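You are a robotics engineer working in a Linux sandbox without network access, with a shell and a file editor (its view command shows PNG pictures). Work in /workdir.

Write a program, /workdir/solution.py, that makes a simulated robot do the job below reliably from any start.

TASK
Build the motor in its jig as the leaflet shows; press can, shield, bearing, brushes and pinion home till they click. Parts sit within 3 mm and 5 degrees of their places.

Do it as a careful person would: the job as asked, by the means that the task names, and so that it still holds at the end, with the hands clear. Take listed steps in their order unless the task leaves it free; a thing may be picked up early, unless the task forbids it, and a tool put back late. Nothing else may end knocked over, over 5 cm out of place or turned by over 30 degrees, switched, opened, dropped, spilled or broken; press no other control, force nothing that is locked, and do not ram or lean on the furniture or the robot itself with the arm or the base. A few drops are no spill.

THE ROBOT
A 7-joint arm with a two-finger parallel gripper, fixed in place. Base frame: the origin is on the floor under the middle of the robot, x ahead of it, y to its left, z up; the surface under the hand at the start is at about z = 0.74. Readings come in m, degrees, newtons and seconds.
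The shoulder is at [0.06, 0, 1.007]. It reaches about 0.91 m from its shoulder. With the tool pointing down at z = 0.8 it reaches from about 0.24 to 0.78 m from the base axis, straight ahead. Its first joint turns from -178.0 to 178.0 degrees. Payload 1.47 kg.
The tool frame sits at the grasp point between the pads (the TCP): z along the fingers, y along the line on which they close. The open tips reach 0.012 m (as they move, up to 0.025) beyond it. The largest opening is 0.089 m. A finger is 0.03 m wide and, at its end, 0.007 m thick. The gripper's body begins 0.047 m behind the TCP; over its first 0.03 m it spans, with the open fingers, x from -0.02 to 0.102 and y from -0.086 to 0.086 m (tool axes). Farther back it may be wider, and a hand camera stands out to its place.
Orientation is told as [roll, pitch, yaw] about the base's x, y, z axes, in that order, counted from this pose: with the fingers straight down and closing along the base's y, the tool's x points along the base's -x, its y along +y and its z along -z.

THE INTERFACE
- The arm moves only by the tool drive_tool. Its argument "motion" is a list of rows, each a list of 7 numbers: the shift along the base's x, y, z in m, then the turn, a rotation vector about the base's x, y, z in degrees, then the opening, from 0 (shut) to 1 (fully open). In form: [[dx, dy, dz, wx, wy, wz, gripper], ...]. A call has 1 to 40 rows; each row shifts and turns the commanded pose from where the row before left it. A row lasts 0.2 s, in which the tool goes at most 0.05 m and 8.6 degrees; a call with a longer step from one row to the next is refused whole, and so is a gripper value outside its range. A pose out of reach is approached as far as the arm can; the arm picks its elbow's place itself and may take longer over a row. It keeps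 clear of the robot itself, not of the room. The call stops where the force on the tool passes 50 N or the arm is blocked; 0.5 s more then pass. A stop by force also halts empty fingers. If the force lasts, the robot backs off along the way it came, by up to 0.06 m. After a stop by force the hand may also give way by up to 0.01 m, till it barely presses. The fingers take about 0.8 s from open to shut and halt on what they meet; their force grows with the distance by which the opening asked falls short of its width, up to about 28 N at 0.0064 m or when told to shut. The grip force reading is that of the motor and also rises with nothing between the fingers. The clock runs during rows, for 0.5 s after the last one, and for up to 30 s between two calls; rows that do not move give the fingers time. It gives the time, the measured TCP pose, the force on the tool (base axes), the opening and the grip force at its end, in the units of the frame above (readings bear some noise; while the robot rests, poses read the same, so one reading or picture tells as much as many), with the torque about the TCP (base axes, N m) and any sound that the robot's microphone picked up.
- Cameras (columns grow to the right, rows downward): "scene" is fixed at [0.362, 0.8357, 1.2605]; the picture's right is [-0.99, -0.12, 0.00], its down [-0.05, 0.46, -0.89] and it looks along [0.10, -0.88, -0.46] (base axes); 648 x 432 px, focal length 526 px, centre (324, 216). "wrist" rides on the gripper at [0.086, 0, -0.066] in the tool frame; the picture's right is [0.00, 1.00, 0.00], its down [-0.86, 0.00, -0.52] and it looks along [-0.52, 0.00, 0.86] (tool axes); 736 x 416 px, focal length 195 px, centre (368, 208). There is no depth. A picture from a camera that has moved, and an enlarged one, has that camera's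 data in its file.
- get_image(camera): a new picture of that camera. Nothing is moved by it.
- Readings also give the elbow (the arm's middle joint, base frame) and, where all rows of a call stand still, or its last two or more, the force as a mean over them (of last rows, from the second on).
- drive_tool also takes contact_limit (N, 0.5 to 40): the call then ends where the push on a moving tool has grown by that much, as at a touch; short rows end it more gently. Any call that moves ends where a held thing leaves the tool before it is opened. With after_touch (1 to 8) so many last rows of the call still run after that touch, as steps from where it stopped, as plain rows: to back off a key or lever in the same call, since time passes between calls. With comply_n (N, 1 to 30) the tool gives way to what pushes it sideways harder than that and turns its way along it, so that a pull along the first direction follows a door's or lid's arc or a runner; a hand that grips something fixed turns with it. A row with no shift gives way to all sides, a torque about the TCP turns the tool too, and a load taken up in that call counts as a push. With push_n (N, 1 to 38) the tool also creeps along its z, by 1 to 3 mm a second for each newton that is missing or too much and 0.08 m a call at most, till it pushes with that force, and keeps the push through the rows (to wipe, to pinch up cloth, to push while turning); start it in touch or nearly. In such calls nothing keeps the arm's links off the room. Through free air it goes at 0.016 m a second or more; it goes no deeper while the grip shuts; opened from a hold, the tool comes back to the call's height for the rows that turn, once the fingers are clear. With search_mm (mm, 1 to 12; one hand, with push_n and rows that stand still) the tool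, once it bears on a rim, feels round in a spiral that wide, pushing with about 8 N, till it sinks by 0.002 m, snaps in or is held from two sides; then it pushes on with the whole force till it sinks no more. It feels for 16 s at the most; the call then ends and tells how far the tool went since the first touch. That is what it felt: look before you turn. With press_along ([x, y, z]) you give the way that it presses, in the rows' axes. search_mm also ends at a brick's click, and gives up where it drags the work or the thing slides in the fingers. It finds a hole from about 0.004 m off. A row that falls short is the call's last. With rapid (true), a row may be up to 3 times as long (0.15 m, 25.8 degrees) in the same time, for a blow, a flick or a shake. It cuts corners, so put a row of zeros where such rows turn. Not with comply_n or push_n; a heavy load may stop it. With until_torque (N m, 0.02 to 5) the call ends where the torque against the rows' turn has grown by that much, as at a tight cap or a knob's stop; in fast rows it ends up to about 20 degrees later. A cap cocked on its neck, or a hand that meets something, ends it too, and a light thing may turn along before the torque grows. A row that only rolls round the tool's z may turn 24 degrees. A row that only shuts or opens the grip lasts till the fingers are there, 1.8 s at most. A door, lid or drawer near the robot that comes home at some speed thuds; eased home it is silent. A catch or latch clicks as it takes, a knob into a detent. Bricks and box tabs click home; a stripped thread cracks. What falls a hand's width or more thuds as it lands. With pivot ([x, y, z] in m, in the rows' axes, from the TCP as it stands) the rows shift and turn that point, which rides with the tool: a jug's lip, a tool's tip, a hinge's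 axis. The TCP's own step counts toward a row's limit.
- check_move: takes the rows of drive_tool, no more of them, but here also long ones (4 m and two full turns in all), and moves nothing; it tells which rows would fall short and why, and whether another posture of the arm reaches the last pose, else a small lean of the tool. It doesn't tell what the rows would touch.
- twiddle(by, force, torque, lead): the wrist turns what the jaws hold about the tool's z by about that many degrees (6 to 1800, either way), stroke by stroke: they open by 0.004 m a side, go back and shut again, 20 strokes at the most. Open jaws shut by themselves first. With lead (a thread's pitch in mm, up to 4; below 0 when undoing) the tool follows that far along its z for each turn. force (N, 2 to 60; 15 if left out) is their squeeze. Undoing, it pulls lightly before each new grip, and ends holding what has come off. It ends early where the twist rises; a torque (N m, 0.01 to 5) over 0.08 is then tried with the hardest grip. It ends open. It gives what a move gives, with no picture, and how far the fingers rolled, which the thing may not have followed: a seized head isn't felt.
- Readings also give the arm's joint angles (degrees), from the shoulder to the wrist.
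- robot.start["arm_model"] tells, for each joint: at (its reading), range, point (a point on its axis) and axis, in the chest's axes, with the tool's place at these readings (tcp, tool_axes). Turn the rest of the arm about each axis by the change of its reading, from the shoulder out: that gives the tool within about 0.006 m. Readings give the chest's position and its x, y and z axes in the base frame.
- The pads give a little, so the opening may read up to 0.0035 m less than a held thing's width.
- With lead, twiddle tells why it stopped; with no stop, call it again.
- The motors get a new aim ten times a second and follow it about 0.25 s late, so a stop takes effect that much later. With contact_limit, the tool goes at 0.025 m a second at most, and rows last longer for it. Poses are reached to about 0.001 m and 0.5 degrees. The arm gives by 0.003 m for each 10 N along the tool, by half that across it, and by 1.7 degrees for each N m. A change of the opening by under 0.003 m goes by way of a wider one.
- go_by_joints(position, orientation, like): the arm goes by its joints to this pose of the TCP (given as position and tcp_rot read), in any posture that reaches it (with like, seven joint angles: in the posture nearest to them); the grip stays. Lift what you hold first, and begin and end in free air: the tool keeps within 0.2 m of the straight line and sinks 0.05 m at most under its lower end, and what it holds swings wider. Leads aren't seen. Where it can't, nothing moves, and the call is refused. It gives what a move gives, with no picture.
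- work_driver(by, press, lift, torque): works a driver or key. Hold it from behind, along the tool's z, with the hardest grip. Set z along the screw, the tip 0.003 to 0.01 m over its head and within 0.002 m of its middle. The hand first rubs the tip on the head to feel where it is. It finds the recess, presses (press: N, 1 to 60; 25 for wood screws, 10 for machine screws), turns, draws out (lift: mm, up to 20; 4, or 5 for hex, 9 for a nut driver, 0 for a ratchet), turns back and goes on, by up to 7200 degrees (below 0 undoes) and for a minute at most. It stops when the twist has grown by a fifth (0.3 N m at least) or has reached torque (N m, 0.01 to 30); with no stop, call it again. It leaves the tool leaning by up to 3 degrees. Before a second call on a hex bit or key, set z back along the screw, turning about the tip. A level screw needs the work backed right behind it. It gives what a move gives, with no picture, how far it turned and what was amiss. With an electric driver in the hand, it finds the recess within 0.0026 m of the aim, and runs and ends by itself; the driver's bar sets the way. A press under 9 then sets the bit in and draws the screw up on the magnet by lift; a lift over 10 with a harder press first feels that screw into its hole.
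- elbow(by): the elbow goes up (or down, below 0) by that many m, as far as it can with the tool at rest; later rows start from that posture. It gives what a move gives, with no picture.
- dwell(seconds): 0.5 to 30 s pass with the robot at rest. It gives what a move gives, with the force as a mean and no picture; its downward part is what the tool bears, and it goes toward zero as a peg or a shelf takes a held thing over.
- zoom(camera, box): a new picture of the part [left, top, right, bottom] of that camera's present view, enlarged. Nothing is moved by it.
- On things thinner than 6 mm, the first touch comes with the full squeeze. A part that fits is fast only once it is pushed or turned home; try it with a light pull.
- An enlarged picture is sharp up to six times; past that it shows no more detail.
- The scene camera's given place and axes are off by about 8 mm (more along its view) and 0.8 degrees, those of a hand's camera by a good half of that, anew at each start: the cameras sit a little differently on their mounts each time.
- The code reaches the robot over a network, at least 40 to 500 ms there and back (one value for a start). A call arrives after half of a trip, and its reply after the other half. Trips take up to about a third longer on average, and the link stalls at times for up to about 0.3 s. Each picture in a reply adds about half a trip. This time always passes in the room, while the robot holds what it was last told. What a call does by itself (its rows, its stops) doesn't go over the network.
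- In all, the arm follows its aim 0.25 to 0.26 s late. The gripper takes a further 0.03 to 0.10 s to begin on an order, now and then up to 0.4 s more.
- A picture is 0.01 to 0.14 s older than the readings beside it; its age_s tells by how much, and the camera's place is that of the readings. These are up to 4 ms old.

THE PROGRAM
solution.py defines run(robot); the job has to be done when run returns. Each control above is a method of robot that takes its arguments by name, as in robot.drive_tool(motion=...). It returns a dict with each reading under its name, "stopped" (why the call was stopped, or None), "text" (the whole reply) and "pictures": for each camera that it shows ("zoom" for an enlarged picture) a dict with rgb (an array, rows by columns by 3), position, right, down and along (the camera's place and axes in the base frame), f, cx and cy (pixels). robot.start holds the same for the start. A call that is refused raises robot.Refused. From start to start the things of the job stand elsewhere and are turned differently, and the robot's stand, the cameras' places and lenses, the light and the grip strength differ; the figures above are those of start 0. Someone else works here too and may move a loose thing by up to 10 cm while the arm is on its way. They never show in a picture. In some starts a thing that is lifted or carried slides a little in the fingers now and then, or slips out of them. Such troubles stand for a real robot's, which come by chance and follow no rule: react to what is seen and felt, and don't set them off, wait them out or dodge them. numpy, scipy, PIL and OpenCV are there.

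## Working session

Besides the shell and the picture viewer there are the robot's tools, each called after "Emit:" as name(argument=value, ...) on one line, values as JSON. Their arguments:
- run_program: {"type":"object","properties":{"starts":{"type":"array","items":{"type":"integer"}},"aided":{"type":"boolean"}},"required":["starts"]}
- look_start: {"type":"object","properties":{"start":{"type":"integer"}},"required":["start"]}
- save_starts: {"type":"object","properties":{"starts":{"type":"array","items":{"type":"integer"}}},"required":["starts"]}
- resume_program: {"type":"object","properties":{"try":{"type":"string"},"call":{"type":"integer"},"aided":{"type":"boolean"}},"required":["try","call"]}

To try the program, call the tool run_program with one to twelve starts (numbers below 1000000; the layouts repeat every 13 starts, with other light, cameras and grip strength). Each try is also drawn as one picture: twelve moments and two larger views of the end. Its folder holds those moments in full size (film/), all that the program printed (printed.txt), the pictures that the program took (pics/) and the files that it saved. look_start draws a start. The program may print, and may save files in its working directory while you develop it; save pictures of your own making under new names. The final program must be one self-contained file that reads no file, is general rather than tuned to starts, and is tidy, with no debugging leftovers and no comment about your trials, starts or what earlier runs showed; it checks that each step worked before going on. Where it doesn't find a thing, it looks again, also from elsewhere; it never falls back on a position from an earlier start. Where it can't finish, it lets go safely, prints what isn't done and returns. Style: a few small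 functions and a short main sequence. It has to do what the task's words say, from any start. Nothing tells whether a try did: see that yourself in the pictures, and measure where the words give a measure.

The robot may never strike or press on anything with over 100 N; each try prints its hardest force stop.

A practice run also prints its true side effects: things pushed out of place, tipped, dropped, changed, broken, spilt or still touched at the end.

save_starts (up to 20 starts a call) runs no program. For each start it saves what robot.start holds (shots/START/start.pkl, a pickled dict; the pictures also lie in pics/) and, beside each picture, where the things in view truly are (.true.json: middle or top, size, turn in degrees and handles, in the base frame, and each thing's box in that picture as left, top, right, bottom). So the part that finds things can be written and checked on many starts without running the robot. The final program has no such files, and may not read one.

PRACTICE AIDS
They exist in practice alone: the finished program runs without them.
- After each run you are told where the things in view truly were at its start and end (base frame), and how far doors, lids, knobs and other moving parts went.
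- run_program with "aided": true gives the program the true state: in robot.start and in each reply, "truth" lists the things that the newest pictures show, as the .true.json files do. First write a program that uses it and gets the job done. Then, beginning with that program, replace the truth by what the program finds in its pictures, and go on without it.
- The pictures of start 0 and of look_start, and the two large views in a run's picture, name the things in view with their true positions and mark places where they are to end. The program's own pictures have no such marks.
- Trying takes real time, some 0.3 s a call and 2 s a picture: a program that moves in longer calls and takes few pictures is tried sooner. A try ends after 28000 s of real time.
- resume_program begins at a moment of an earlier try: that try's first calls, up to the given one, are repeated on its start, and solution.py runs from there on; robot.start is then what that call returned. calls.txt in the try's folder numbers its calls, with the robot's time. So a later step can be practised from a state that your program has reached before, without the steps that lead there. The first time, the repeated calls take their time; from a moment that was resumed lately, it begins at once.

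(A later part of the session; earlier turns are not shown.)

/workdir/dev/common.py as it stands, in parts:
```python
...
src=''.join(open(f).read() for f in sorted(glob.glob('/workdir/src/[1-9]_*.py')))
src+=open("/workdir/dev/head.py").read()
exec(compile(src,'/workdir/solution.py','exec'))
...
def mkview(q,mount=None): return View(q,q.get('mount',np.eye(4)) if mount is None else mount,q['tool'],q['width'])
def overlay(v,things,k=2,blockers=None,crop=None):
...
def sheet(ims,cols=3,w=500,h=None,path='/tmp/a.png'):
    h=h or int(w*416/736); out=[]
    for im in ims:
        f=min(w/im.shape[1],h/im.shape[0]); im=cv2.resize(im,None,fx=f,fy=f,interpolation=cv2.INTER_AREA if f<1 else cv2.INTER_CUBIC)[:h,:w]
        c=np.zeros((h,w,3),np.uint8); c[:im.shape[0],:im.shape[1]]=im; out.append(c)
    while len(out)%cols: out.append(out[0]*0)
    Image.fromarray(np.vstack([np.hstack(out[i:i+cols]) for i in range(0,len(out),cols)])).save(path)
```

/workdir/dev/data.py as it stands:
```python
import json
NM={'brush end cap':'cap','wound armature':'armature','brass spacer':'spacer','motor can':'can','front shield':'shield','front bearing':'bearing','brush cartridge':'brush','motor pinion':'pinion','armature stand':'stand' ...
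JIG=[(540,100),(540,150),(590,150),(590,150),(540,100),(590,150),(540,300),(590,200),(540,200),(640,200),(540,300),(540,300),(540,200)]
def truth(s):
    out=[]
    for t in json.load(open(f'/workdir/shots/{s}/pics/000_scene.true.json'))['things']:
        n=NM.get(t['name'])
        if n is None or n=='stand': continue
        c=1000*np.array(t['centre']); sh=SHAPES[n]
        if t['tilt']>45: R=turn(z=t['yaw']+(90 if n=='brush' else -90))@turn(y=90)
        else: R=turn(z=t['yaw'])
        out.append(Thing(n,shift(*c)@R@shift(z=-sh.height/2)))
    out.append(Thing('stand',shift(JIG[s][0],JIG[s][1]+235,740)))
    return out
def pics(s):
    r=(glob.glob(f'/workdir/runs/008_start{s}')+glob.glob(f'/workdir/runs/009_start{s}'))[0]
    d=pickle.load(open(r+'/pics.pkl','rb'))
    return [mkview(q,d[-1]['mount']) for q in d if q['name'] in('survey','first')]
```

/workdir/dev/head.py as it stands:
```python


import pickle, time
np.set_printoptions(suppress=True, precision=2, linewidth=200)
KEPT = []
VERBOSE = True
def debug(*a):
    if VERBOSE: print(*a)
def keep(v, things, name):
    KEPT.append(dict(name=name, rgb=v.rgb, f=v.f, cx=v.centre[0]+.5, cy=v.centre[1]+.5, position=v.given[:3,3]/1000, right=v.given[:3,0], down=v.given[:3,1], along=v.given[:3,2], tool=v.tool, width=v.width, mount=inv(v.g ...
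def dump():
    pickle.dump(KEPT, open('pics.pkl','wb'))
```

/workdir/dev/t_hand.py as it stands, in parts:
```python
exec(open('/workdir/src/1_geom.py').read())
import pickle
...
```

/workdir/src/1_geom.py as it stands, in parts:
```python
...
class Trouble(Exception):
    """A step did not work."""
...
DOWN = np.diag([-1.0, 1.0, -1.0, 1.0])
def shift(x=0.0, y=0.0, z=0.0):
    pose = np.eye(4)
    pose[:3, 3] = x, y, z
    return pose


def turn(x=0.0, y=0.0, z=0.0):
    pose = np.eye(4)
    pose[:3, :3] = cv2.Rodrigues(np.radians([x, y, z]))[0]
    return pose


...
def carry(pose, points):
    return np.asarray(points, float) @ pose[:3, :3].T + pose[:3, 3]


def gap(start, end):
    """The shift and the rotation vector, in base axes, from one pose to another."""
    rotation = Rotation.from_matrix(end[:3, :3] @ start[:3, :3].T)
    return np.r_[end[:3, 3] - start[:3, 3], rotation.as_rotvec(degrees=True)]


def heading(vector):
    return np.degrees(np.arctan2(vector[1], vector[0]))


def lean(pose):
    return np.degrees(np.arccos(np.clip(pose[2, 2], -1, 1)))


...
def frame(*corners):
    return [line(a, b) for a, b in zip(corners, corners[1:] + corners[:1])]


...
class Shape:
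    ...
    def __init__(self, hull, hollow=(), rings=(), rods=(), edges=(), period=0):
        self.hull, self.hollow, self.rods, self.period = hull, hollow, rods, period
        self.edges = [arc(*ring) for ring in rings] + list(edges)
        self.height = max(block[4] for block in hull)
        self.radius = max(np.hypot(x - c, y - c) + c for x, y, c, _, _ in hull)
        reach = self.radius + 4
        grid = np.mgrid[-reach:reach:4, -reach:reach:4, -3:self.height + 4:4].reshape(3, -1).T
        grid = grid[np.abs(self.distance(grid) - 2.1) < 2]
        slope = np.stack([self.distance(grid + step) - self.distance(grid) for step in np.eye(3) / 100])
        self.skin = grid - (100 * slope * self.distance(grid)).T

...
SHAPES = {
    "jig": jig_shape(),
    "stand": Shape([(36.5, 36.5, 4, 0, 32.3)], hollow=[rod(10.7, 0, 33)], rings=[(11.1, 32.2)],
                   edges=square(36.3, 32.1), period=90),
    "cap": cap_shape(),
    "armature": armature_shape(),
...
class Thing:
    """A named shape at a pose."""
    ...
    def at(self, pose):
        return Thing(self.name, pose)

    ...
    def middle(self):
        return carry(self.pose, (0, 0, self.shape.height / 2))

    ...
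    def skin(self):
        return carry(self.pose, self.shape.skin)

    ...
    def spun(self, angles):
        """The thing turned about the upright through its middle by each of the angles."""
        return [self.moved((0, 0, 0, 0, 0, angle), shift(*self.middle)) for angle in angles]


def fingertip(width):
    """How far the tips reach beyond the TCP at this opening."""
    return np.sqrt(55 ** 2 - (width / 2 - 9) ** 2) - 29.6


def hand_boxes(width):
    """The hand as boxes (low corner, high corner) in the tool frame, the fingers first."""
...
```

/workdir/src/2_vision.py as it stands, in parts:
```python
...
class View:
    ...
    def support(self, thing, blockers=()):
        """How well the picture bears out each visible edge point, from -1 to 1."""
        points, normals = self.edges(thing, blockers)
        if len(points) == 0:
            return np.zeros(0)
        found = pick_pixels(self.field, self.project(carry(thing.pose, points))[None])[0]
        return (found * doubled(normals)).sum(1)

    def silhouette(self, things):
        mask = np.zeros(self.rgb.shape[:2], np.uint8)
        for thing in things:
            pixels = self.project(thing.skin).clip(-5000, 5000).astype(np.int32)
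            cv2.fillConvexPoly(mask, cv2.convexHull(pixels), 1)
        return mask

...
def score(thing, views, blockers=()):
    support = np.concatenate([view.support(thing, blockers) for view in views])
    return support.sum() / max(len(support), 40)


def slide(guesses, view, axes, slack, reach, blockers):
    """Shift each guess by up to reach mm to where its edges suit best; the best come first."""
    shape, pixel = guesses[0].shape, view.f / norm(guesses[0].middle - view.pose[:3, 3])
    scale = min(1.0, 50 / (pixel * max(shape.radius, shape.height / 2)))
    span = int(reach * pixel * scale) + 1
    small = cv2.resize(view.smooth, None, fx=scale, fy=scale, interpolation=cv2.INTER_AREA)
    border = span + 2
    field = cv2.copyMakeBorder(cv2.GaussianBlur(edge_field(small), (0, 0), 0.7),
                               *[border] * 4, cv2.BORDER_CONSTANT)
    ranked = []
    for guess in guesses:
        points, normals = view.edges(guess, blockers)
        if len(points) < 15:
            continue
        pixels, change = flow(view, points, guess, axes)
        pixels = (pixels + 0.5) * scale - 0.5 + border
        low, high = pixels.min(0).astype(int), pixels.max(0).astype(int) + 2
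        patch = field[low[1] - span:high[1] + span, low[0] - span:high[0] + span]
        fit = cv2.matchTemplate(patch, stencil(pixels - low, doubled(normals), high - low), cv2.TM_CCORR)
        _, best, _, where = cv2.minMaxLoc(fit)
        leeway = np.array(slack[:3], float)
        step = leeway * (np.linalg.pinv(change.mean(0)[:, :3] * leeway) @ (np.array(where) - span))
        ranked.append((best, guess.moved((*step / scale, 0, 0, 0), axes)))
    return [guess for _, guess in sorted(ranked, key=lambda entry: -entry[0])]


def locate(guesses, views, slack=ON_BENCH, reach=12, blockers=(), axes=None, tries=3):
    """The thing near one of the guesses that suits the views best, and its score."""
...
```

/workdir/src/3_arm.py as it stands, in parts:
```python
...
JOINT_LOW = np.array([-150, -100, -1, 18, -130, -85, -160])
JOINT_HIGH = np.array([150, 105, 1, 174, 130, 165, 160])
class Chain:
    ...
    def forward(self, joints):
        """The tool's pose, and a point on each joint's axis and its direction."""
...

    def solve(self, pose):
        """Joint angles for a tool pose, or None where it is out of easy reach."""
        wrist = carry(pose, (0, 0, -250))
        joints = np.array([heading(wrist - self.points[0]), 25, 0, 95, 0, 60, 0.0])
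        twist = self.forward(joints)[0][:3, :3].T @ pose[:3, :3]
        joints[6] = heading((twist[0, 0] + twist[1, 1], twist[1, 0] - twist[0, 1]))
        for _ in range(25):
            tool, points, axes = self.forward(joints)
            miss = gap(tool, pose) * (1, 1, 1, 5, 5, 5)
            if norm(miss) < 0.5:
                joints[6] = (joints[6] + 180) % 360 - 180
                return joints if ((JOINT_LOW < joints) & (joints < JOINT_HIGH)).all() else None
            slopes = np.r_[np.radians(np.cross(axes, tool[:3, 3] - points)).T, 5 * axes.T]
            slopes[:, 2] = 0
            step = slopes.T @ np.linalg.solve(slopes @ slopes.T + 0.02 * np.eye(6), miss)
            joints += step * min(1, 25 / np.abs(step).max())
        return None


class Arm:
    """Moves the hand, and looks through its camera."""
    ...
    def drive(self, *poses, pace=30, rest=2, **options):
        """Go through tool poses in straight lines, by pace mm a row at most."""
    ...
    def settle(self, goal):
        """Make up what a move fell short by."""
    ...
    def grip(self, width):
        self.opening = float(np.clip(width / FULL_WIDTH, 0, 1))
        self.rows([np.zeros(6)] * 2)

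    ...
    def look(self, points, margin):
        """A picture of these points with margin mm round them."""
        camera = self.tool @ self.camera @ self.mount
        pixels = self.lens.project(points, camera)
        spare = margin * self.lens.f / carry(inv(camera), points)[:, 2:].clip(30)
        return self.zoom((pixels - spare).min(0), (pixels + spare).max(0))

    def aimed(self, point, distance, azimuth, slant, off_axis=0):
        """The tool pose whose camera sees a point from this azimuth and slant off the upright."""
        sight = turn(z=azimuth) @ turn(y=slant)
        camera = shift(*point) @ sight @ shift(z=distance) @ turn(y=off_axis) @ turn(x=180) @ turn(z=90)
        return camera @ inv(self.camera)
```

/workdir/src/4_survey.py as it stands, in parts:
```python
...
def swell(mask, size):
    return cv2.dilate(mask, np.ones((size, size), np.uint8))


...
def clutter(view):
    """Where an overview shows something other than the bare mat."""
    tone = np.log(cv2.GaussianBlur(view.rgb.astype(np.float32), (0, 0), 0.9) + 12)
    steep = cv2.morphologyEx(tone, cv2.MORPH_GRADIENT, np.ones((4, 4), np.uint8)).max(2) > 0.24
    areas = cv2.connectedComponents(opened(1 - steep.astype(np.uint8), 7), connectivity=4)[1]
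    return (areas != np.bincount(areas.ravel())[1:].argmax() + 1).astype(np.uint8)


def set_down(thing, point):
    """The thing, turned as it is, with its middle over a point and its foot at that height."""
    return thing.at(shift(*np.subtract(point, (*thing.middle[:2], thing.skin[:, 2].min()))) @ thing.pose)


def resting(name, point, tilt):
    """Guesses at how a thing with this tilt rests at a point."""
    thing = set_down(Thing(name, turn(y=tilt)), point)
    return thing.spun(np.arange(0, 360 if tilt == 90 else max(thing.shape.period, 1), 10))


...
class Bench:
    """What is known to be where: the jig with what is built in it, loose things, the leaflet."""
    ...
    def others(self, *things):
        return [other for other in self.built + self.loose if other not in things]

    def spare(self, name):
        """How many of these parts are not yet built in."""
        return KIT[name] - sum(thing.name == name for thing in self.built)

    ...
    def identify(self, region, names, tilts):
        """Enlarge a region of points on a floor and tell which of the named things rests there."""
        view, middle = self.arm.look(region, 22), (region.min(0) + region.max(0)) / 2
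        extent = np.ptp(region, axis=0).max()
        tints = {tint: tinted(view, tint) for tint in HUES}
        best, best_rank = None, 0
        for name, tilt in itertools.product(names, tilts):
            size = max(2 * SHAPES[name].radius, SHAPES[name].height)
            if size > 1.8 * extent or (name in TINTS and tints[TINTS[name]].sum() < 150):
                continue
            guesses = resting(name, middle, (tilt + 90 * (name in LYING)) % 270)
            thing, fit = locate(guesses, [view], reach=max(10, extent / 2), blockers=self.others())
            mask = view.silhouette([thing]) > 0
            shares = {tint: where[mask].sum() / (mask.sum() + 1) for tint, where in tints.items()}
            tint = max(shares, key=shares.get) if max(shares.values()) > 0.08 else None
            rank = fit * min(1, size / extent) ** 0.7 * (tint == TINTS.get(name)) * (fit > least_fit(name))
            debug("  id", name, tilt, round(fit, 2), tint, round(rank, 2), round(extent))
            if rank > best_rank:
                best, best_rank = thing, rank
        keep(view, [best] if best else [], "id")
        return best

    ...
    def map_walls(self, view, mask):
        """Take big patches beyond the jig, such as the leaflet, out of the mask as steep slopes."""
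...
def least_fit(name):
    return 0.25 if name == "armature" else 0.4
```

Emit:
run_program(starts=[0,12])

```text
start 0: the program ran to its end; ended at 69 s after 48 calls; force stops 0; side effects: none; picture: runs/010_start0/film.png
truly, at the start (base frame, m): brush end cap middle [0.704, 0.183, 0.76], turned 150.0 degrees; wound armature middle [0.467, 0.084, 0.759], turned 46.0 degrees; brass spacer middle [0.382, 0.28, 0.745], turned -165.0 degrees; motor can middle [0.449, 0.202, 0.77], turned 42.0 degrees; front shield middle [0.574, 0.235, 0.749], turned -38.0 degrees; front bearing middle [0.683, -0.131, 0.745], turned 128.0 degrees; brush cartridge middle [0.568, -0.07, 0.747], turned -30.0 degrees; brush cartridge middle [0.491, -0.025, 0.747], turned -23.0 degrees; motor pinion middle [0.642, 0.107, 0.748], turned 71.0 degrees
truly, at the end (base frame, m): brush end cap middle [0.704, 0.183, 0.76], turned 150.0 degrees; wound armature middle [0.467, 0.084, 0.759], turned 46.0 degrees; brass spacer middle [0.382, 0.28, 0.745], turned -165.0 degrees; motor can middle [0.449, 0.202, 0.77], turned 42.0 degrees; front shield middle [0.574, 0.235, 0.749], turned -38.0 degrees; front bearing middle [0.683, -0.131, 0.745], turned 128.0 degrees; brush cartridge middle [0.568, -0.07, 0.747], turned -30.0 degrees; brush cartridge middle [0.491, -0.025, 0.747], turned -23.0 degrees; motor pinion middle [0.642, 0.107, 0.748], turned 71.0 degrees; armature stand middle [0.54, 0.335, 0.756], turned -90.0 degrees
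 0.45 None 0.33 88
  id bearing 0 0.34 None 0.0 88
  id pinion 0 0.18 None 0.0 88
  id armature 0 0.18 None 0.0 80
  id can 0 0.18 None 0.0 80
  id spacer 0 0.38 None 0.0 80
  id shield 0 0.84 None 0.66 80
  id bearing 0 0.47 None 0.19 80
  id pinion 0 0.19 None 0.0 80
  id stand 0 0.27 None 0.0 80
  id can 0 0.19 blue 0.0 78
  id bearing 0 0.19 blue 0.0 78
  id stand 0 0.37 blue 0.0 78
  id bearing 0 0.93 None 0.82 26
  id spacer 0 0.53 brass 0.3 32
  id pinion 0 0.8 brass 0.55 32
survey ['brush', 'brush', 'cap', 'shield', 'bearing', 'pinion'] 1620 4.2
  id can 0 0.19 blue 0.0 97
  id bearing 0 0.4 blue 0.0 97
  id stand 0 0.81 blue 0.81 97
  id bearing 0 0.06 None 0.0 16
survey ['brush', 'brush', 'cap', 'shield', 'pinion', 'stand'] 1870 0.9
survey ['can', 'armature', 'spacer', 'brush', 'shield', 'stand'] 0 0.3
------------------------------------------------------------------------------------------------------------------------------------------------------------------------------------------------------------------------------------------------------------------------------------------------------------------------------------------------------------------------------------------------------------------------------------------------------------------------------------------------------------------------------------------------------------------------------------------------------------------------------------------------------------------------------------------------------------------------------------------------------------------------------------------------------------------------------------------------------------------------------------------------------------------------------------------------------------------------------------------------------------------------------------------------------------------------------------------------------------------------------------------------------------------------------------------------------------------------------------------------------------------------------------------------------------------------------------------------------------------------------------------------------------------------------------------------------------------------------------------------------------------------------------------------------------
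bearing[ 683 -130]-0 brush[568 -69]60 cap[704 184]60 pinion[642 107]9 can[449 202]42 armature[465  82]-49 spacer[382 280]0 brush[491 -25]67 shield[574 235]52 stand[540 335]-0

start 12: the program ran to its end; ended at 63 s after 46 calls; force stops 0; side effects: none; picture: runs/010_start12/film.png
truly, at the start (base frame, m): brush end cap middle [0.462, 0.334, 0.76], turned -98.0 degrees; wound armature middle [0.652, 0.25, 0.759], turned 93.0 degrees; brass spacer middle [0.669, 0.089, 0.745], turned -69.0 degrees; motor can middle [0.712, 0.387, 0.77], turned 140.0 degrees; front shield middle [0.71, 0.165, 0.749], turned -116.0 degrees; front bearing middle [0.277, 0.131, 0.745], turned -58.0 degrees; brush cartridge middle [0.505, 0.063, 0.747], turned -20.0 degrees; brush cartridge middle [0.48, -0.013, 0.747], turned 0.0 degrees; motor pinion middle [0.549, 0.089, 0.748], turned 24.0 degrees; armature stand middle [0.54, 0.435, 0.756], turned -90.0 degrees
truly, at the end (base frame, m): brush end cap middle [0.462, 0.334, 0.76], turned -98.0 degrees; wound armature middle [0.652, 0.25, 0.759], turned 93.0 degrees; brass spacer middle [0.669, 0.089, 0.745], turned -69.0 degrees; motor can middle [0.712, 0.387, 0.77], turned 140.0 degrees; front shield middle [0.71, 0.165, 0.749], turned -116.0 degrees; front bearing middle [0.277, 0.131, 0.745], turned -58.0 degrees; brush cartridge middle [0.505, 0.063, 0.747], turned -20.0 degrees; brush cartridge middle [0.48, -0.013, 0.747], turned 0.0 degrees; motor pinion middle [0.549, 0.089, 0.748], turned 24.0 degrees; armature stand middle [0.54, 0.435, 0.756], turned -90.0 degrees
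e 0.0 124
  id shield 0 0.23 brass 0.0 124
  id bearing 0 0.18 brass 0.0 124
  id stand 0 0.28 brass 0.0 124
  id cap 0 0.32 None 0.0 64
  id can 0 0.32 None 0.0 64
  id spacer 0 0.48 None 0.0 64
  id shield 0 0.83 None 0.76 64
  id bearing 0 0.61 None 0.29 64
  id spacer 0 0.91 brass 0.71 20
  id bearing 0 0.38 brass 0.0 20
survey ['brush', 'pinion', 'brush', 'armature', 'shield', 'spacer'] 1261 2.9
  id cap 0 0.19 blue 0.0 95
  id can 0 0.18 blue 0.0 95
  id bearing 0 0.43 blue 0.0 95
  id stand 0 0.81 blue 0.81 95
  id cap 0 0.4 None 0.4 69
  id can 0 0.73 None 0.66 69
  id bearing 0 0.2 None 0.0 69
  id bearing 0 0.14 brass 0.0 17
  id bearing 0 0.08 None 0.0 17
survey ['brush', 'pinion', 'brush', 'armature', 'shield', 'spacer', 'stand', 'can'] 1629 1.7
survey ['cap', 'bearing', 'brush', 'pinion', 'stand'] 0 0.1
------------------------------------------------------------------------------------------------------------------------------------------------------------------------------------------------------------------------------------------------------------------------------------------------------------------------------------------------------------------------------------------------------------------------------------------------------------------------------------------------------------------------------------------------------------------------------------------------------------------------------------------------------------------------------------------------------------------------------------------------------------------------------------------------------------------------------------------------------------------------------------------------------------------------------------------------------------------------------------------------------------------------------------------------------------------------------------------------------------------------------------------------------------------------------------------------------------------------------------------------------------------------------------------------------------------------------------------------------------------------------------------------------------------------------------------------------------------------------------------------------------------------------------------------------------
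brush[480 -13]89 armature[653 245]9 shield[711 165]64 spacer[670  89]0 can[712 387]141 cap[463 334]82 bearing[278 131]0 brush[506  63]70 pinion[550  89]-7 stand[540 435]0
```

```bash
cd /workdir && python3 - <<'E'
s=open('dev/head.py').read()
s=s.replace('''VERBOSE = True
def debug(*a):
    if VERBOSE: print(*a)
''','''def debug(*a):
    with open('log.txt','a') as f: print(*a,file=f)
''')
open('dev/head.py','w').write(s)
E
cat >> dev/common.py <<'E'
def load(run): return pickle.load(open(f'/workdir/runs/{run}/pics.pkl','rb'))
def things(q): return [Thing(n,p) for n,p in q['things']]
E
cat > dev/t6.py <<'E'
exec(open('/workdir/dev/common.py').read()); exec(open('/workdir/dev/data.py').read())
ims=[]
for s in (0,12):
  for q in load(f'010_start{s}'):
    T=things(q)
    if q['name']=='id' and T and T[0].name=='armature':
        v=mkview(q); t=[t for t in truth(s) if t.name=='armature'][0]
        f,sc=locate([t],[v],reach=1)
        print(score(T[0],[v]),sc,gap(t.pose,f.pose))
        ims+=[overlay(v,T,3,crop=40),overlay(v,[f],3,crop=40)]
sheet(ims,2,750,500)
E
python3 dev/t6.py
```

```text
0.2535477815256785 0.3585235176768346 [ 0.2   0.19 -0.24 -0.13 -0.14 -0.19]
0.3262834457961719 0.46363582215161175 [ 0.59 -0.26 -0.12  0.   -0.08 -0.67]
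```

View /tmp/a.png

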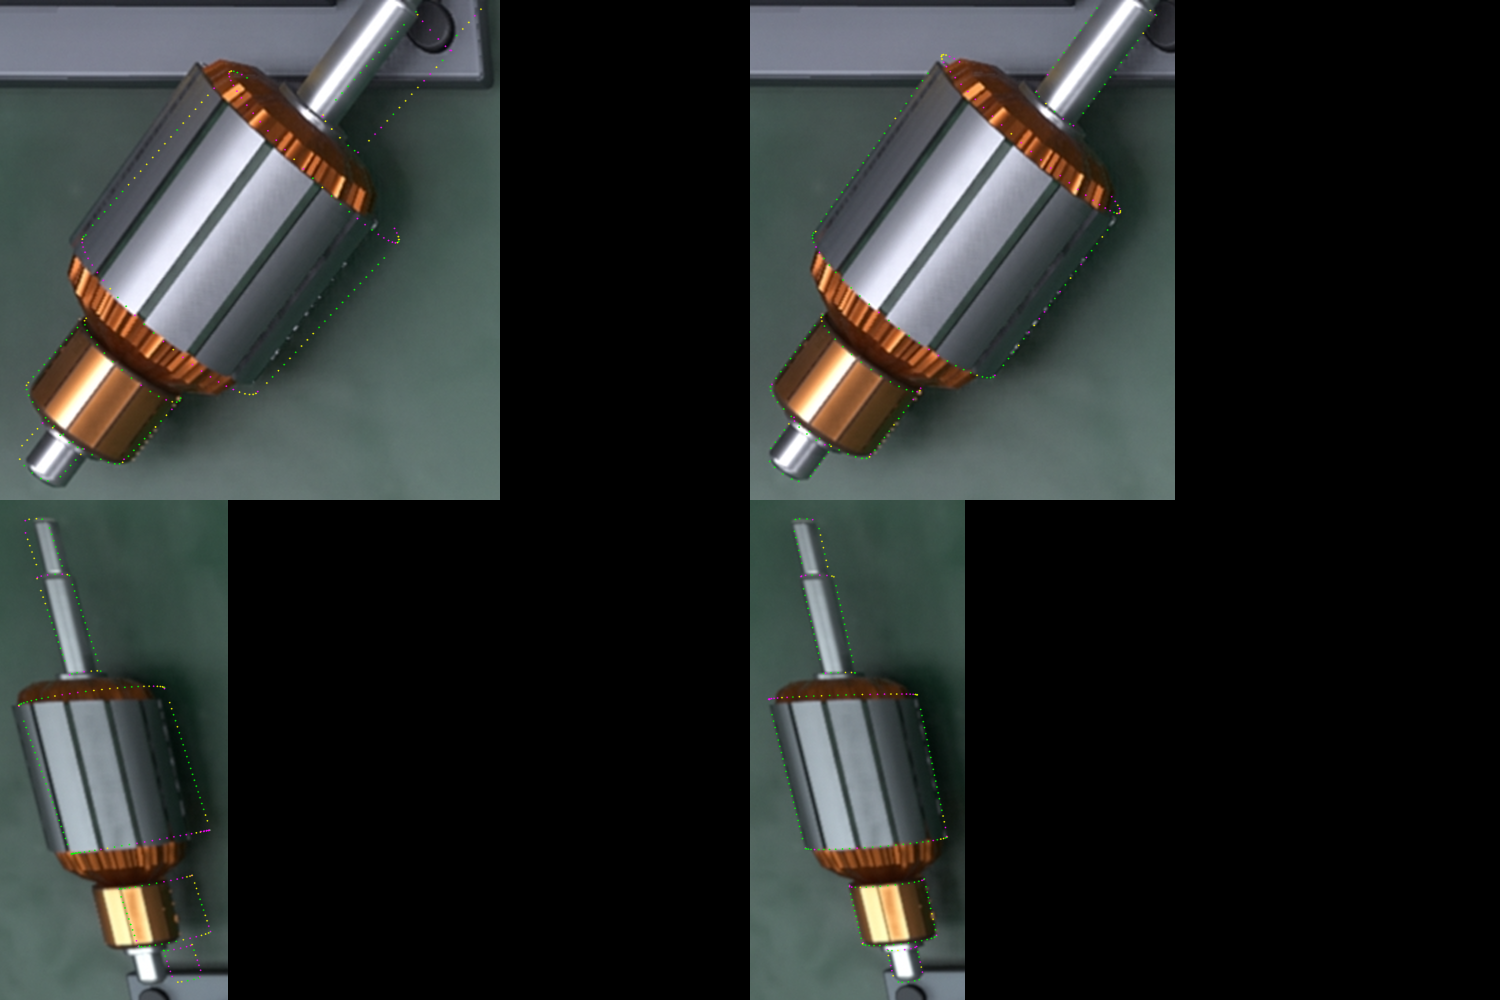

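```bash
cd /workdir && python3 - <<'E'
s=open('src/4_survey.py').read()
s=s.replace('''    return thing.spun(np.arange(0, 360 if tilt == 90 else max(thing.shape.period, 1), 10))
''','''    step = min(10, 330 / thing.shape.size)
    return thing.spun(np.arange(0, 360 if tilt == 90 else max(thing.shape.period, 1), step))
''')
s=s.replace("size = max(2 * SHAPES[name].radius, SHAPES[name].height)","size = SHAPES[name].size")
s=s.replace("view, middle = self.arm.look(region, 22)","view, middle = self.arm.look(region, 30)")
open('src/4_survey.py','w').write(s)
g=open('src/1_geom.py').read()
g=g.replace('''        reach = self.radius + 4
''','''        self.size, reach = max(2 * self.radius, self.height), self.radius + 4
''')
open('src/1_geom.py','w').write(g)
v=open('src/2_vision.py').read()
v=v.replace("scale = min(1.0, 50 / (pixel * max(shape.radius, shape.height / 2)))","scale = min(1.0, 100 / (pixel * shape.size))")
open('src/2_vision.py','w').write(v)
E
cat > src/5_plan.py <<'E'


# ---------------------------------------------------------------- planning

# Where on its axis a part is pinched, and how far below that the fingers reach; best first.
PINCHES = {"cap": [(22, 12.5), (26, 8)], "armature": [(66, 15.5), (66, 9)],
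           "brush": [(-1.7, 6), (9, 5)], "can": [(44, 14), (30, 12)], "spacer": [(5.5, 3.3)],
           "shield": [(9.3, 3.8)], "bearing": [(7, 3.5)], "pinion": [(9, 5.5)]}
WIDTHS = {"cap": 55.6, "armature": 37.2, "brush": 15, "can": 56.8, "spacer": 14, "shield": 56.9,
          "bearing": 22, "pinion": 18.8}
FLAT_SIDED = ("cap", "brush")
PLAY = 12


class Room:
    """The obstacles round the hand, as points that each want a margin kept."""

    def __init__(self, bench, *left_out):
        parts = [(thing.skin, 0.4 if thing in bench.built else 3) for thing in bench.others(*left_out)]
        parts += [(bench.walls, 8)]
        self.points = np.vstack([points for points, _ in parts])
        self.margins = np.concatenate([np.full(len(points), margin) for points, margin in parts])
        self.chain, self.level = bench.arm.chain, bench.level

    def round_hand(self, tool, width, floor=1):
        """The free space round the hand."""
        boxes = hand_boxes(width)
        middles, halves = boxes.mean(1), np.ptp(boxes, axis=1) / 2
        lowest = (carry(tool, middles)[:, 2] - halves @ np.abs(tool[2, :3])).min()
        local = carry(inv(tool), self.points)
        near = (np.abs(local - (25, 0, -130)) < (110, 110, 185)).all(1)
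        outside = np.abs(local[near, None] - middles) - halves
        distance = (norm(outside.clip(0), axis=2) + outside.max(2).clip(None, 0)).min(1)
        return lowest - self.level - floor, (distance - self.margins[near]).min(initial=25)

    def round_thing(self, thing, floor=0):
        near = norm(self.points - thing.middle, axis=1) < thing.shape.size + 25
        distance = thing.shape.distance(carry(inv(thing.pose), self.points[near]))
        return thing.skin[:, 2].min() - self.level - floor, (distance - self.margins[near]).min(initial=25)

    def round_arm(self, tool):
        """The free space round the forearm and wrist; negative where the pose is out of reach."""
        joints = self.chain.solve(tool)
        if joints is None:
            return -1
        elbow, *_, wrist, flange = self.chain.forward(joints)[1][3:]
        spine = np.vstack([np.linspace(elbow, wrist, 9), flange])
        apart = norm(self.points[::3, None] - spine, axis=2).min()
        return min(apart, spine[:, 2].min() - self.level) - 62

    def ease(self, tool, width, way):
        """How much room a hand has that comes to a pose along a way, closes and opens; at most 12."""
        worst = 12
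        for part, play in (0, 0), (0, PLAY), (0.3, PLAY), (1, PLAY):
            under, beside = self.round_hand(shift(*np.multiply(way, part)) @ tool, width + play)
            worst = min(worst, beside, under if under < 0 else 12)
            if worst < 0:
                return worst
        return min(worst, self.round_arm(tool), self.round_arm(shift(z=110) @ tool))

    def raised(self, tool, width, held):
        """The lowest pose over this one at which the hand and what it holds pass over all."""
        while min(*self.round_hand(tool, width, 58),
                  *(self.round_thing(held.at(tool @ held.pose), 58) if held else ())) < 12:
            tool = shift(z=10) @ tool
        return tool


def grasps(thing, tilt, pinch):
    """Tool poses that pinch a resting part across its axis, with the hand leaning by tilt."""
    height, depth = pinch
    sine, cosine = np.sin(np.radians(max(tilt, 0.1))), np.cos(np.radians(tilt))
    ahead = (min(depth * cosine / sine, (30 - depth * sine) / cosine) - depth * sine / cosine) / 2
    if abs(lean(thing.pose) - 90) < 45:
        yaws = heading(thing.pose[:, 2]) + np.array([0, 180])
    else:
        yaws = heading(thing.pose[:, 1]) + np.arange(0, 360, 90 if thing.name in FLAT_SIDED else 15)
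    point, tip = carry(thing.pose, (0, 0, height)), fingertip(WIDTHS[thing.name])
    return [shift(*point) @ turn(z=yaw) @ shift(side * ahead, 0, -depth) @ turn(y=-side * tilt)
            @ shift(side * 15, 0, tip) @ DOWN for yaw in yaws for side in (1, -1)[:1 + (tilt > 0)]]


def plan(bench, thing, goals, way, tilts):
    """The best tool pose for taking a part and the goal it then goes to; None if there is none.

    goals gives the part's possible poses for a hold, that is its pose in the tool's frame.
    """
    room, width, options = Room(bench, thing), WIDTHS[thing.name], []
    for pinch, tilt in itertools.product(PINCHES[thing.name], tilts):
        takes = [(room.ease(tool, width, (0, 0, 60)), tool) for tool in grasps(thing, tilt, pinch)]
        for ease, tool in sorted(takes, key=lambda take: -take[0]):
            hold = inv(tool) @ thing.pose
            own = Room.fouls(thing, hold)
            for goal in goals(hold) if ease >= 0 and not own else ():
                put = goal @ inv(hold)
                if lean(put @ DOWN) < 52 and (room_there := room.ease(put, width, way)) >= 0:
                    aside = abs((heading(put[:, 0]) - heading(put[:, 3]) + 180) % 360 - 180)
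                    options.append((min(ease, 8) + min(room_there, 8) - aside / 30, tool, goal))
            if len(options) > 12:
                break
        if options:
            return max(options, key=lambda option: option[0])[1:]
    return None
E
python3 - <<'E'
s=open('/workdir/src/5_plan.py').read()
s=s.replace('''            own = Room.fouls(thing, hold)
            for goal in goals(hold) if ease >= 0 and not own else ():''','''            for goal in goals(hold) if ease >= 0 else ():''')
open('/workdir/src/5_plan.py','w').write(s)
E
cat > src/6_steps.py <<'E'


# ---------------------------------------------------------------- handling

# Each part's place in the jig's frame, and the turns about its own axis that suit as well.
SEATS = {"cap": (20, 180), "armature": (22, 15), "can": (53.6, 360), "spacer": (112, 15),
         "shield": (108.5, 90), "bearing": (121.5, 15), "pinion": (137.5, 30)}


def seats(bench, name):
    """The poses in which the part is home, and the way out from there."""
    front = bench.jig.pose @ turn(z=-90)
    if name == "brush":
        side = turn(z=180 * (2 - bench.spare("brush")))
        pose = front @ side @ shift(45.9, 0, 42.1) @ turn(y=-90)
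        return [pose @ turn(z=angle) for angle in range(0, 360, 90)], -20 * pose[:3, 2]
    height, period = SEATS[name]
    return [front @ shift(z=height) @ turn(z=angle) for angle in range(0, 360, period)], (0, 0, 60)


def travel(bench, goal, held=None):
    """Take the hand over everything to a pose; held is what it holds, in the tool's frame."""
    arm, room = bench.arm, Room(bench)
    ends = [room.raised(pose, arm.width, held) for pose in (arm.tool, goal)]
    first, last = arm.chain.solve(ends[0], loosely=True), arm.chain.solve(ends[1], loosely=True)
    if first is None or last is None:
        raise Trouble("a pose is out of reach")
    count = int(max(np.abs(last - first).max() / 5.5, norm(gap(*ends)[:3]) / 24)) + 2
    path = [arm.chain.forward(joints)[0] for joints in np.linspace(first, last, count)[1:-1]]
    lifts = [0, *(room.raised(pose, arm.width, held)[2, 3] - pose[2, 3] for pose in path), 0]
    path = [shift(z=max(lifts[k:k + 3])) @ pose for k, pose in enumerate(path)]
    stopped = arm.drive(ends[0], *path, ends[1], goal, pace=35)
    if stopped:
        raise Trouble(f"a move was {stopped}")


def vantages(bench, thing):
    """Free poses from which the camera sees a thing's side, with their azimuths."""
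    arm, room = bench.arm, Room(bench)
    for (distance, slant, off_axis), aside in itertools.product(
            ((200, 45, 12), (260, 50, 0), (300, 58, -8)), (50, -50, 135, -135, 90, -90, 0, 155, -155)):
        azimuth = heading(thing.middle) + aside
        tool = arm.aimed(thing.middle, distance, azimuth, slant, off_axis)
        if min(*room.round_hand(tool, arm.width, 65), room.round_arm(tool)) > 10:
            yield azimuth, tool


def study(bench, thing):
    """Look at a cap or can from its sides till slots or label tell which way it faces."""
    views, tried, blockers = [], [], bench.others(thing)
    for azimuth, tool in vantages(bench, thing):
        if any(abs((azimuth - other + 180) % 360 - 180) < 60 for other in tried):
            continue
        travel(bench, tool)
        views, tried = [bench.arm.look(thing.skin, 15), *views], tried + [azimuth]
        found, fit = locate([thing], views, reach=5, blockers=blockers)
        keep(views[0], [found], "study")
        if fit < least_fit(thing.name):
            raise Trouble(f"the {thing.name} is no longer where it was")
        turns = [found.at(found.pose @ turn(z=angle)) for angle in (0, thing.shape.period)]
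        proofs = [sum((view.support(one, blockers) - 0.35).sum() for view in views) for one in turns]
        debug("study", thing.name, round(azimuth), round(fit, 2), np.array(proofs))
        if abs(proofs[0] - proofs[1]) > 8:
            thing.pose = turns[np.argmax(proofs)].pose
            return
    raise Trouble(f"it cannot be seen which way the {thing.name} faces")


def take(bench, thing, tool):
    """Grip a part with the tool at this pose; returns it in the tool's frame."""
    arm, width, hold = bench.arm, WIDTHS[thing.name], inv(tool) @ thing.pose
    arm.grip(width + PLAY)
    above = Room(bench).clear_above(tool, thing)
    travel(bench, above)
    view = arm.look(thing.skin, 12)
    found, fit = locate([thing], [view], reach=5, blockers=bench.others(thing))
    keep(view, [found], "pregrasp")
    debug("pregrasp", thing.name, round(fit, 2), gap(thing.pose, found.pose))
    if fit < least_fit(thing.name) or norm(found.middle - thing.middle) > 4:
        raise Trouble(f"the {thing.name} is no longer where it was")
    thing.pose, tool = found.pose, found.pose @ inv(hold)
    arm.settle(shift(z=above[2, 3] - tool[2, 3]) @ tool)
    if arm.drive(tool, pace=5, contact_limit=8):
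        raise Trouble(f"the fingers met something on their way to the {thing.name}")
    debug("down", gap(tool, arm.tool))
    arm.settle(tool)
    debug("settled", gap(tool, arm.tool))
    held = thing.at(inv(arm.tool) @ thing.pose)
    held.pose[1, 3] -= held.middle[1]
    arm.grip(0)
    debug("grip", round(arm.width, 2), arm.reading["grasp_force"], gap(tool, arm.tool), arm.reading["wrist_force"])
    if not -4.5 < arm.width - width < 1.5:
        raise Trouble(f"the {thing.name} is not in the fingers")
    bench.loose.remove(thing)
    return held
E
python3 - <<'E'
s=open('/workdir/src/6_steps.py').read()
s=s.replace("    above = Room(bench).clear_above(tool, thing)\n","    above = shift(z=thing.skin[:, 2].max() - bench.level + 18) @ tool\n")
open('/workdir/src/6_steps.py','w').write(s)
a=open('/workdir/src/3_arm.py').read()
a=a.replace("def solve(self, pose):","def solve(self, pose, loosely=False):")
a=a.replace("return joints if ((JOINT_LOW < joints) & (joints < JOINT_HIGH)).all() else None","return joints if loosely or ((JOINT_LOW < joints) & (joints < JOINT_HIGH)).all() else None")
open('/workdir/src/3_arm.py','w').write(a)
E
cat > dev/t7.py <<'E'
exec(open('/workdir/dev/common.py').read()); exec(open('/workdir/dev/data.py').read())
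class R: pass
def mk(s):
    r=R(); r.start=pickle.load(open(f'/workdir/shots/{s}/start.pkl','rb')); arm=Arm(r)
    b=Bench(arm,Thing('jig',shift(*JIG[s],740))); b.loose=truth(s); W=[]
    for v in pics(s)[2:4]:
        m=clutter(v); m[swell(v.silhouette(b.others()),11)>0]=0; b.map_walls(v,m); W.append(b.walls)
    b.walls=np.vstack(W); return b
if __name__=='__main__':
  for s in map(int,sys.argv[1:]):
    b=mk(s); out=[]; t0=time.time()
    for n in ['cap','armature','brush','brush','can','spacer','shield','bearing','pinion']:
        t=[t for t in b.loose if t.name==n][0]; G,way=seats(b,n)
        p=plan(b,t,lambda h:G,way,{'armature':(45,40,50),'brush':(15,22,30)}.get(n,(0,15,30,45)))
        if p is None: out.append(n+':NONE')
        else:
            put=p[1]@inv(t.pose)@p[0]; out.append(f"{n[:4]}:{lean(p[0]@DOWN):.0f},{heading(p[0][:,0]):.0f}>{heading(put[:,0]):.0f}")
        b.loose.remove(t); b.built.append(t.at(G[0]))
    print(s,' '.join(out),round(time.time()-t0))
E
python3 dev/t7.py 0 1 2 3 4 5 6 & python3 dev/t7.py 7 8 9 10 11 12; wait
```

```text
7 cap:0,-35>0 arma:45,47>75 brush:NONE brush:NONE can:15,-132>-0 spac:0,-74>15 shie:0,-1>15 bear:0,54>15 pini:0,83>15 5
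8 cap:0,16>0 armature:NONE brush:NONE brush:NONE can:0,6>15 spac:0,-128>15 shie:0,-110>15 bear:0,-55>15 pini:0,115>15 3
9 cap:0,79>-0 arma:45,9>90 brush:NONE brush:NONE can:0,-67>15 spac:0,-83>15 shie:15,27>-0 bear:0,-98>15 pini:0,-41>15 5
10 cap:0,-163>-0 armature:NONE brush:NONE brush:NONE can:0,96>30 spac:0,93>30 shie:0,-50>30 bear:0,-97>30 pini:0,130>30 3
11 cap:0,81>-0 arma:40,89>-30 brush:NONE brush:NONE can:0,92>-15 spac:0,122>30 shie:0,21>30 bear:0,-78>30 pini:0,100>30 3
12 cap:0,172>-0 armature:NONE brush:NONE brush:NONE can:30,-115>15 spac:0,-69>15 shie:0,169>15 bear:0,-118>15 pini:0,9>15 4
0 cap:0,60>-0 armature:NONE brush:NONE brush:NONE can:0,147>15 spac:0,105>15 shie:0,52>0 bear:0,38>15 pini:0,116>15 4
1 cap:0,147>0 arma:45,-75>45 brush:NONE brush:NONE can:0,-119>15 spac:0,-87>15 shie:0,145>15 bear:0,125>15 pini:0,25>15 4
2 cap:0,156>0 arma:45,96>-45 brush:NONE brush:NONE can:0,-20>15 spac:0,-128>15 shie:0,-49>15 bear:0,-7>15 pini:0,9>15 4
3 cap:0,-18>-0 arma:40,65>-45 brush:NONE brush:NONE can:30,-21>15 spac:0,-80>15 shie:0,-138>15 bear:0,133>15 pini:0,141>15 5
4 cap:0,21>-0 arma:45,-76>15 brush:NONE brush:NONE can:0,-81>15 spac:0,165>15 shie:0,39>15 bear:0,-97>15 pini:30,175>-0 3
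5 cap:0,17>90 armature:NONE brush:NONE brush:NONE can:0,72>-90 spac:0,145>15 shie:0,24>15 bear:0,-121>15 pini:0,-98>15 3
6 cap:0,4>0 armature:NONE brush:NONE brush:NONE can:0,-17>15 spac:0,5>30 shie:0,162>30 bear:0,-92>30 pini:0,67>30 3
```

```bash
cd /workdir && cat > dev/t8.py <<'E'
__name__='x'
exec(open('/workdir/dev/t7.py').read())
b=mk(1)
for n in ['cap','armature']:
    t=[t for t in b.loose if t.name==n][0]; b.loose.remove(t); b.built.append(t.at(seats(b,n)[0][0]))
t=[t for t in b.loose if t.name=='brush'][0]; t.pose=set_down(t,(*t.middle[:2],740)).pose; G,way=seats(b,'brush'); room=Room(b,t)
for tilt in (0,10,15,22,30):
  for tool in grasps(t,tilt,(-1.7,6)):
    hold=inv(tool)@t.pose
    for g in G:
        put=g@inv(hold)
        if lean(put@DOWN)<52: print(tilt,round(room.ease(tool,15,(0,0,60)),1),hold[:3,3],hold[:3,2],np.array(room.round_hand(put,15)),round(room.round_arm(put),1))
E
python3 dev/t8.py
```

```text
0 12 [28.29  0.   19.38] [-1. -0. -0.] [ 35.1  -11.66] 0.0
0 12 [31.69  0.   19.38] [ 1. -0. -0.] [35.1 -5.9] 34.0
10 12 [26.24  0.   17.3 ] [-0.98  0.    0.17] [35.1  -9.86] 13.9
10 12 [-29.59  -0.    16.71] [-0.98  0.   -0.17] [35.1  -4.55] 12.1
10 12 [29.59  0.   16.71] [ 0.98 -0.   -0.17] [35.1  -7.78] 12.2
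10 12 [-26.24  -0.    17.3 ] [ 0.98 -0.    0.17] [35.1  -3.74] 13.9
15 12 [21.84  0.   17.33] [-0.97  0.    0.26] [35.1  -4.09] 25.3
15 12 [-25.13   0.    16.45] [-0.97  0.   -0.26] [ 35.1 -16.1] 1.0
15 12 [25.13  0.   16.45] [ 0.97 -0.   -0.26] [35.1  -7.55] 1.1
15 12 [-21.84   0.    17.33] [ 0.97 -0.    0.26] [35.1  -3.74] 25.4
22 12 [16.94  0.   18.13] [-0.93  0.    0.37] [35.1  -3.74] 42.7
22 12 [-20.09   0.    16.85] [-0.93  0.   -0.37] [35.1  -8.61] -9.7
22 12 [20.09  0.   16.85] [ 0.93 -0.   -0.37] [35.1  -8.61] -9.6
22 12 [-16.94   0.    18.13] [ 0.93 -0.    0.37] [35.1  -3.74] 42.7
30 12 [13.53  0.   19.3 ] [-0.87 -0.    0.5 ] [35.1  -3.18] 62.1
30 12 [-16.47   0.    17.6 ] [-0.87 -0.   -0.5 ] [ 35.1 -15. ] -13.7
30 2.5 [16.47  0.   17.6 ] [ 0.87 -0.   -0.5 ] [ 35.1 -15. ] -13.6
30 12 [-13.53   0.    19.3 ] [ 0.87 -0.    0.5 ] [35.1  -4.02] 62.1
```

```bash
cd /workdir && sed -i 's/@ shift(side \* ahead, 0, -depth)/@ shift(-side * ahead, 0, -depth)/' src/5_plan.py && cat >> dev/t8.py <<'E'
for tl in (shift(540,0,800)@turn(z=180)@DOWN, shift(540,0,800)@turn(y=45)@turn(z=180)@DOWN):
    q=b.arm.chain.solve(tl); print(q); print(b.arm.chain.forward(q)[1])
E
python3 dev/t8.py
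```

```text
0 12 [-1.69  0.   19.38] [-1. -0. -0.] [ 35.1  -12.71] 13.0
0 12 [ 1.71  0.   19.38] [ 1. -0. -0.] [35.1  -2.92] 13.1
10 12 [-1.67  0.   22.23] [-0.98  0.    0.17] [35.1   3.84] 33.8
10 12 [-1.67  0.   21.64] [-0.98  0.   -0.17] [35.1  -7.85] 0.0
10 12 [ 1.67  0.   21.64] [ 0.98 -0.   -0.17] [35.1  -0.46] 0.1
10 12 [ 1.67  0.   22.23] [ 0.98 -0.    0.17] [35.1   3.84] 33.8
15 12 [ 1.77  0.   22.71] [-0.97  0.    0.26] [35.1   0.87] 41.7
15 12 [-5.05  0.   21.83] [-0.97  0.   -0.26] [35.1  -4.93] -4.2
15 12 [ 5.05  0.   21.83] [ 0.97 -0.   -0.26] [35.1  -4.93] -4.1
15 12 [-1.77  0.   22.71] [ 0.97 -0.    0.26] [35.1   0.87] 41.8
22 12 [ 5.42  0.   22.78] [-0.93  0.    0.37] [35.1  -1.63] 53.5
22 12 [-8.57  0.   21.51] [-0.93  0.   -0.37] [ 35.1  -12.67] -9.2
22 8.9 [ 8.57  0.   21.51] [ 0.93 -0.   -0.37] [ 35.1  -12.67] -9.2
22 12 [-5.42  0.   22.78] [ 0.93 -0.    0.37] [35.1  -5.12] 53.6
30 12 [ 7.53  0.   22.77] [-0.87 -0.    0.5 ] [35.1  -1.98] 68.6
30 12 [-10.47  -0.    21.07] [-0.87 -0.   -0.5 ] [ 35.1  -20.08] -10.2
30 -3.5 [10.47  0.   21.07] [ 0.87 -0.   -0.5 ] [ 35.1  -20.08] -10.2
30 12 [-7.53 -0.   22.77] [ 0.87 -0.    0.5 ] [35.1  -1.98] 68.6
[  0.01  16.78   0.   125.95  -0.    37.27  -0.  ]
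[[  59.9    -0.1  1007.  ]
 [  59.9    -0.1  1007.  ]
 [ 144.48   -0.11 1287.49]
 [ 194.73   -0.06 1272.37]
 [ 463.89   -0.12 1046.8 ]
 [ 463.89   -0.12 1046.8 ]
 [ 539.95   -0.07  949.79]]
[  0.01  53.65   0.    67.39  -0.   103.95   0.  ]
[[  59.9    -0.1  1007.  ]
 [  59.9    -0.1  1007.  ]
 [ 295.86   -0.11 1180.63]
 [ 326.99   -0.06 1138.39]
 [ 660.45   -0.13 1028.24]
 [ 660.45   -0.13 1028.24]
 [ 645.64   -0.07  905.86]]
```

```bash
cd /workdir && python3 - <<'E'
s=open('src/5_plan.py').read()
s=s.replace('''        elbow, *_, wrist, flange = self.chain.forward(joints)[1][3:]
        spine = np.vstack([np.linspace(elbow, wrist, 9), flange])
''','''        spine = np.linspace(*self.chain.forward(joints)[1][3:5], 9)
''')
s=s.replace('"brush": [(-1.7, 6), (9, 5)]','"brush": [(0, 5.8), (9, 5)]')
s=s.replace('''    def raised(self''','''    def blind(self, tool, point):
        """Whether something stands between the camera and a point."""
        sight = np.linspace(carry(tool, self.eye), point, 30)[:-3]
        return norm(self.points[::2, None] - sight, axis=2).min() < 5

    def raised(self''')
s=s.replace("self.chain, self.level = bench.arm.chain, bench.level","self.chain, self.eye, self.level = bench.arm.chain, bench.arm.camera[:3, 3], bench.level")
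s=s.replace('''                    options.append((min(ease, 8) + min(room_there, 8) - aside / 30, tool, goal))
''','''                    blind = room.blind(shift(z=35) @ tool, thing.middle)
                    if not room.blind(shift(*way) @ put, thing.at(shift(*way) @ goal).middle):
                        options.append((min(ease, 8) + min(room_there, 8) - aside / 30 - 5 * blind, tool, goal))
''')
open('src/5_plan.py','w').write(s)
E
sed -i "s/'brush':(15,22,30)/'brush':(12,)/; s/b.loose=truth(s);/b.loose=[set_down(t,(*t.middle[:2],740)) if t.middle[2]<775 else t for t in truth(s)];/" dev/t7.py
python3 dev/t7.py 0 1 2 3 4 5 6 & python3 dev/t7.py 7 8 9 10 11 12; wait
```

```text
7 cap:0,-35>0 arma:45,47>75 brus:12,-58>-90 brus:12,-120>90 can:15,-117>15 spac:0,-74>15 shie:0,89>15 bearing:NONE pini:0,-22>30 11
8 cap:0,16>0 armature:NONE brus:12,-116>-90 brus:12,-106>90 can:0,51>60 spac:0,-113>15 shie:0,-110>15 bearing:NONE pini:0,115>15 11
9 cap:0,79>-0 arma:45,9>90 brus:12,-60>-90 brus:12,-56>90 can:0,-67>15 spac:0,-83>15 shie:15,-138>15 bearing:NONE pini:0,-131>15 11
10 cap:0,-163>-0 armature:NONE brus:12,-87>-90 brus:12,-98>90 can:0,96>30 spac:0,93>30 shie:0,-50>30 bearing:NONE pini:0,130>30 10
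11 cap:0,81>-0 arma:40,89>-30 brus:12,-45>-90 brus:12,-131>90 can:0,137>30 spac:0,122>30 shie:0,21>30 bearing:NONE pini:0,10>30 12
12 cap:0,172>-0 armature:NONE brus:12,-110>-90 brus:12,-90>90 can:15,-115>15 spac:0,-144>15 shie:0,169>15 bearing:NONE pini:0,-51>15 8
0 cap:0,150>90 armature:NONE brus:12,-120>-90 brus:12,-113>90 can:0,147>15 spac:0,105>15 shie:0,-23>15 bearing:NONE pini:0,-4>15 10
1 cap:0,147>0 arma:45,-75>45 brus:12,-77>-90 brus:12,-92>90 can:0,-119>15 spac:0,-87>15 shie:0,-125>15 bearing:NONE pini:0,55>15 11
2 cap:0,156>0 arma:45,96>-45 brus:12,-100>-90 brus:12,-113>90 can:0,-50>-15 spac:0,52>15 shie:15,-139>15 bearing:NONE pini:0,9>15 11
3 cap:0,162>-0 armature:NONE brus:12,-98>-90 brus:12,-84>90 can:15,9>45 spac:0,130>15 shie:0,-138>15 bearing:NONE pini:0,156>0 10
4 cap:0,21>-0 arma:45,-76>15 brus:12,-76>-90 brus:12,-101>90 can:0,-81>15 spac:0,-75>15 shie:0,39>15 bearing:NONE pini:0,160>15 10
5 cap:NONE armature:NONE brus:12,-86>-90 brus:12,-117>90 can:15,162>-0 spac:0,145>15 shie:0,24>15 bearing:NONE pini:0,-98>15 11
6 cap:0,4>0 armature:NONE brus:12,-97>-90 brus:12,-86>90 can:0,-2>30 spac:0,50>30 shie:0,162>30 bearing:NONE pini:0,67>30 10
```

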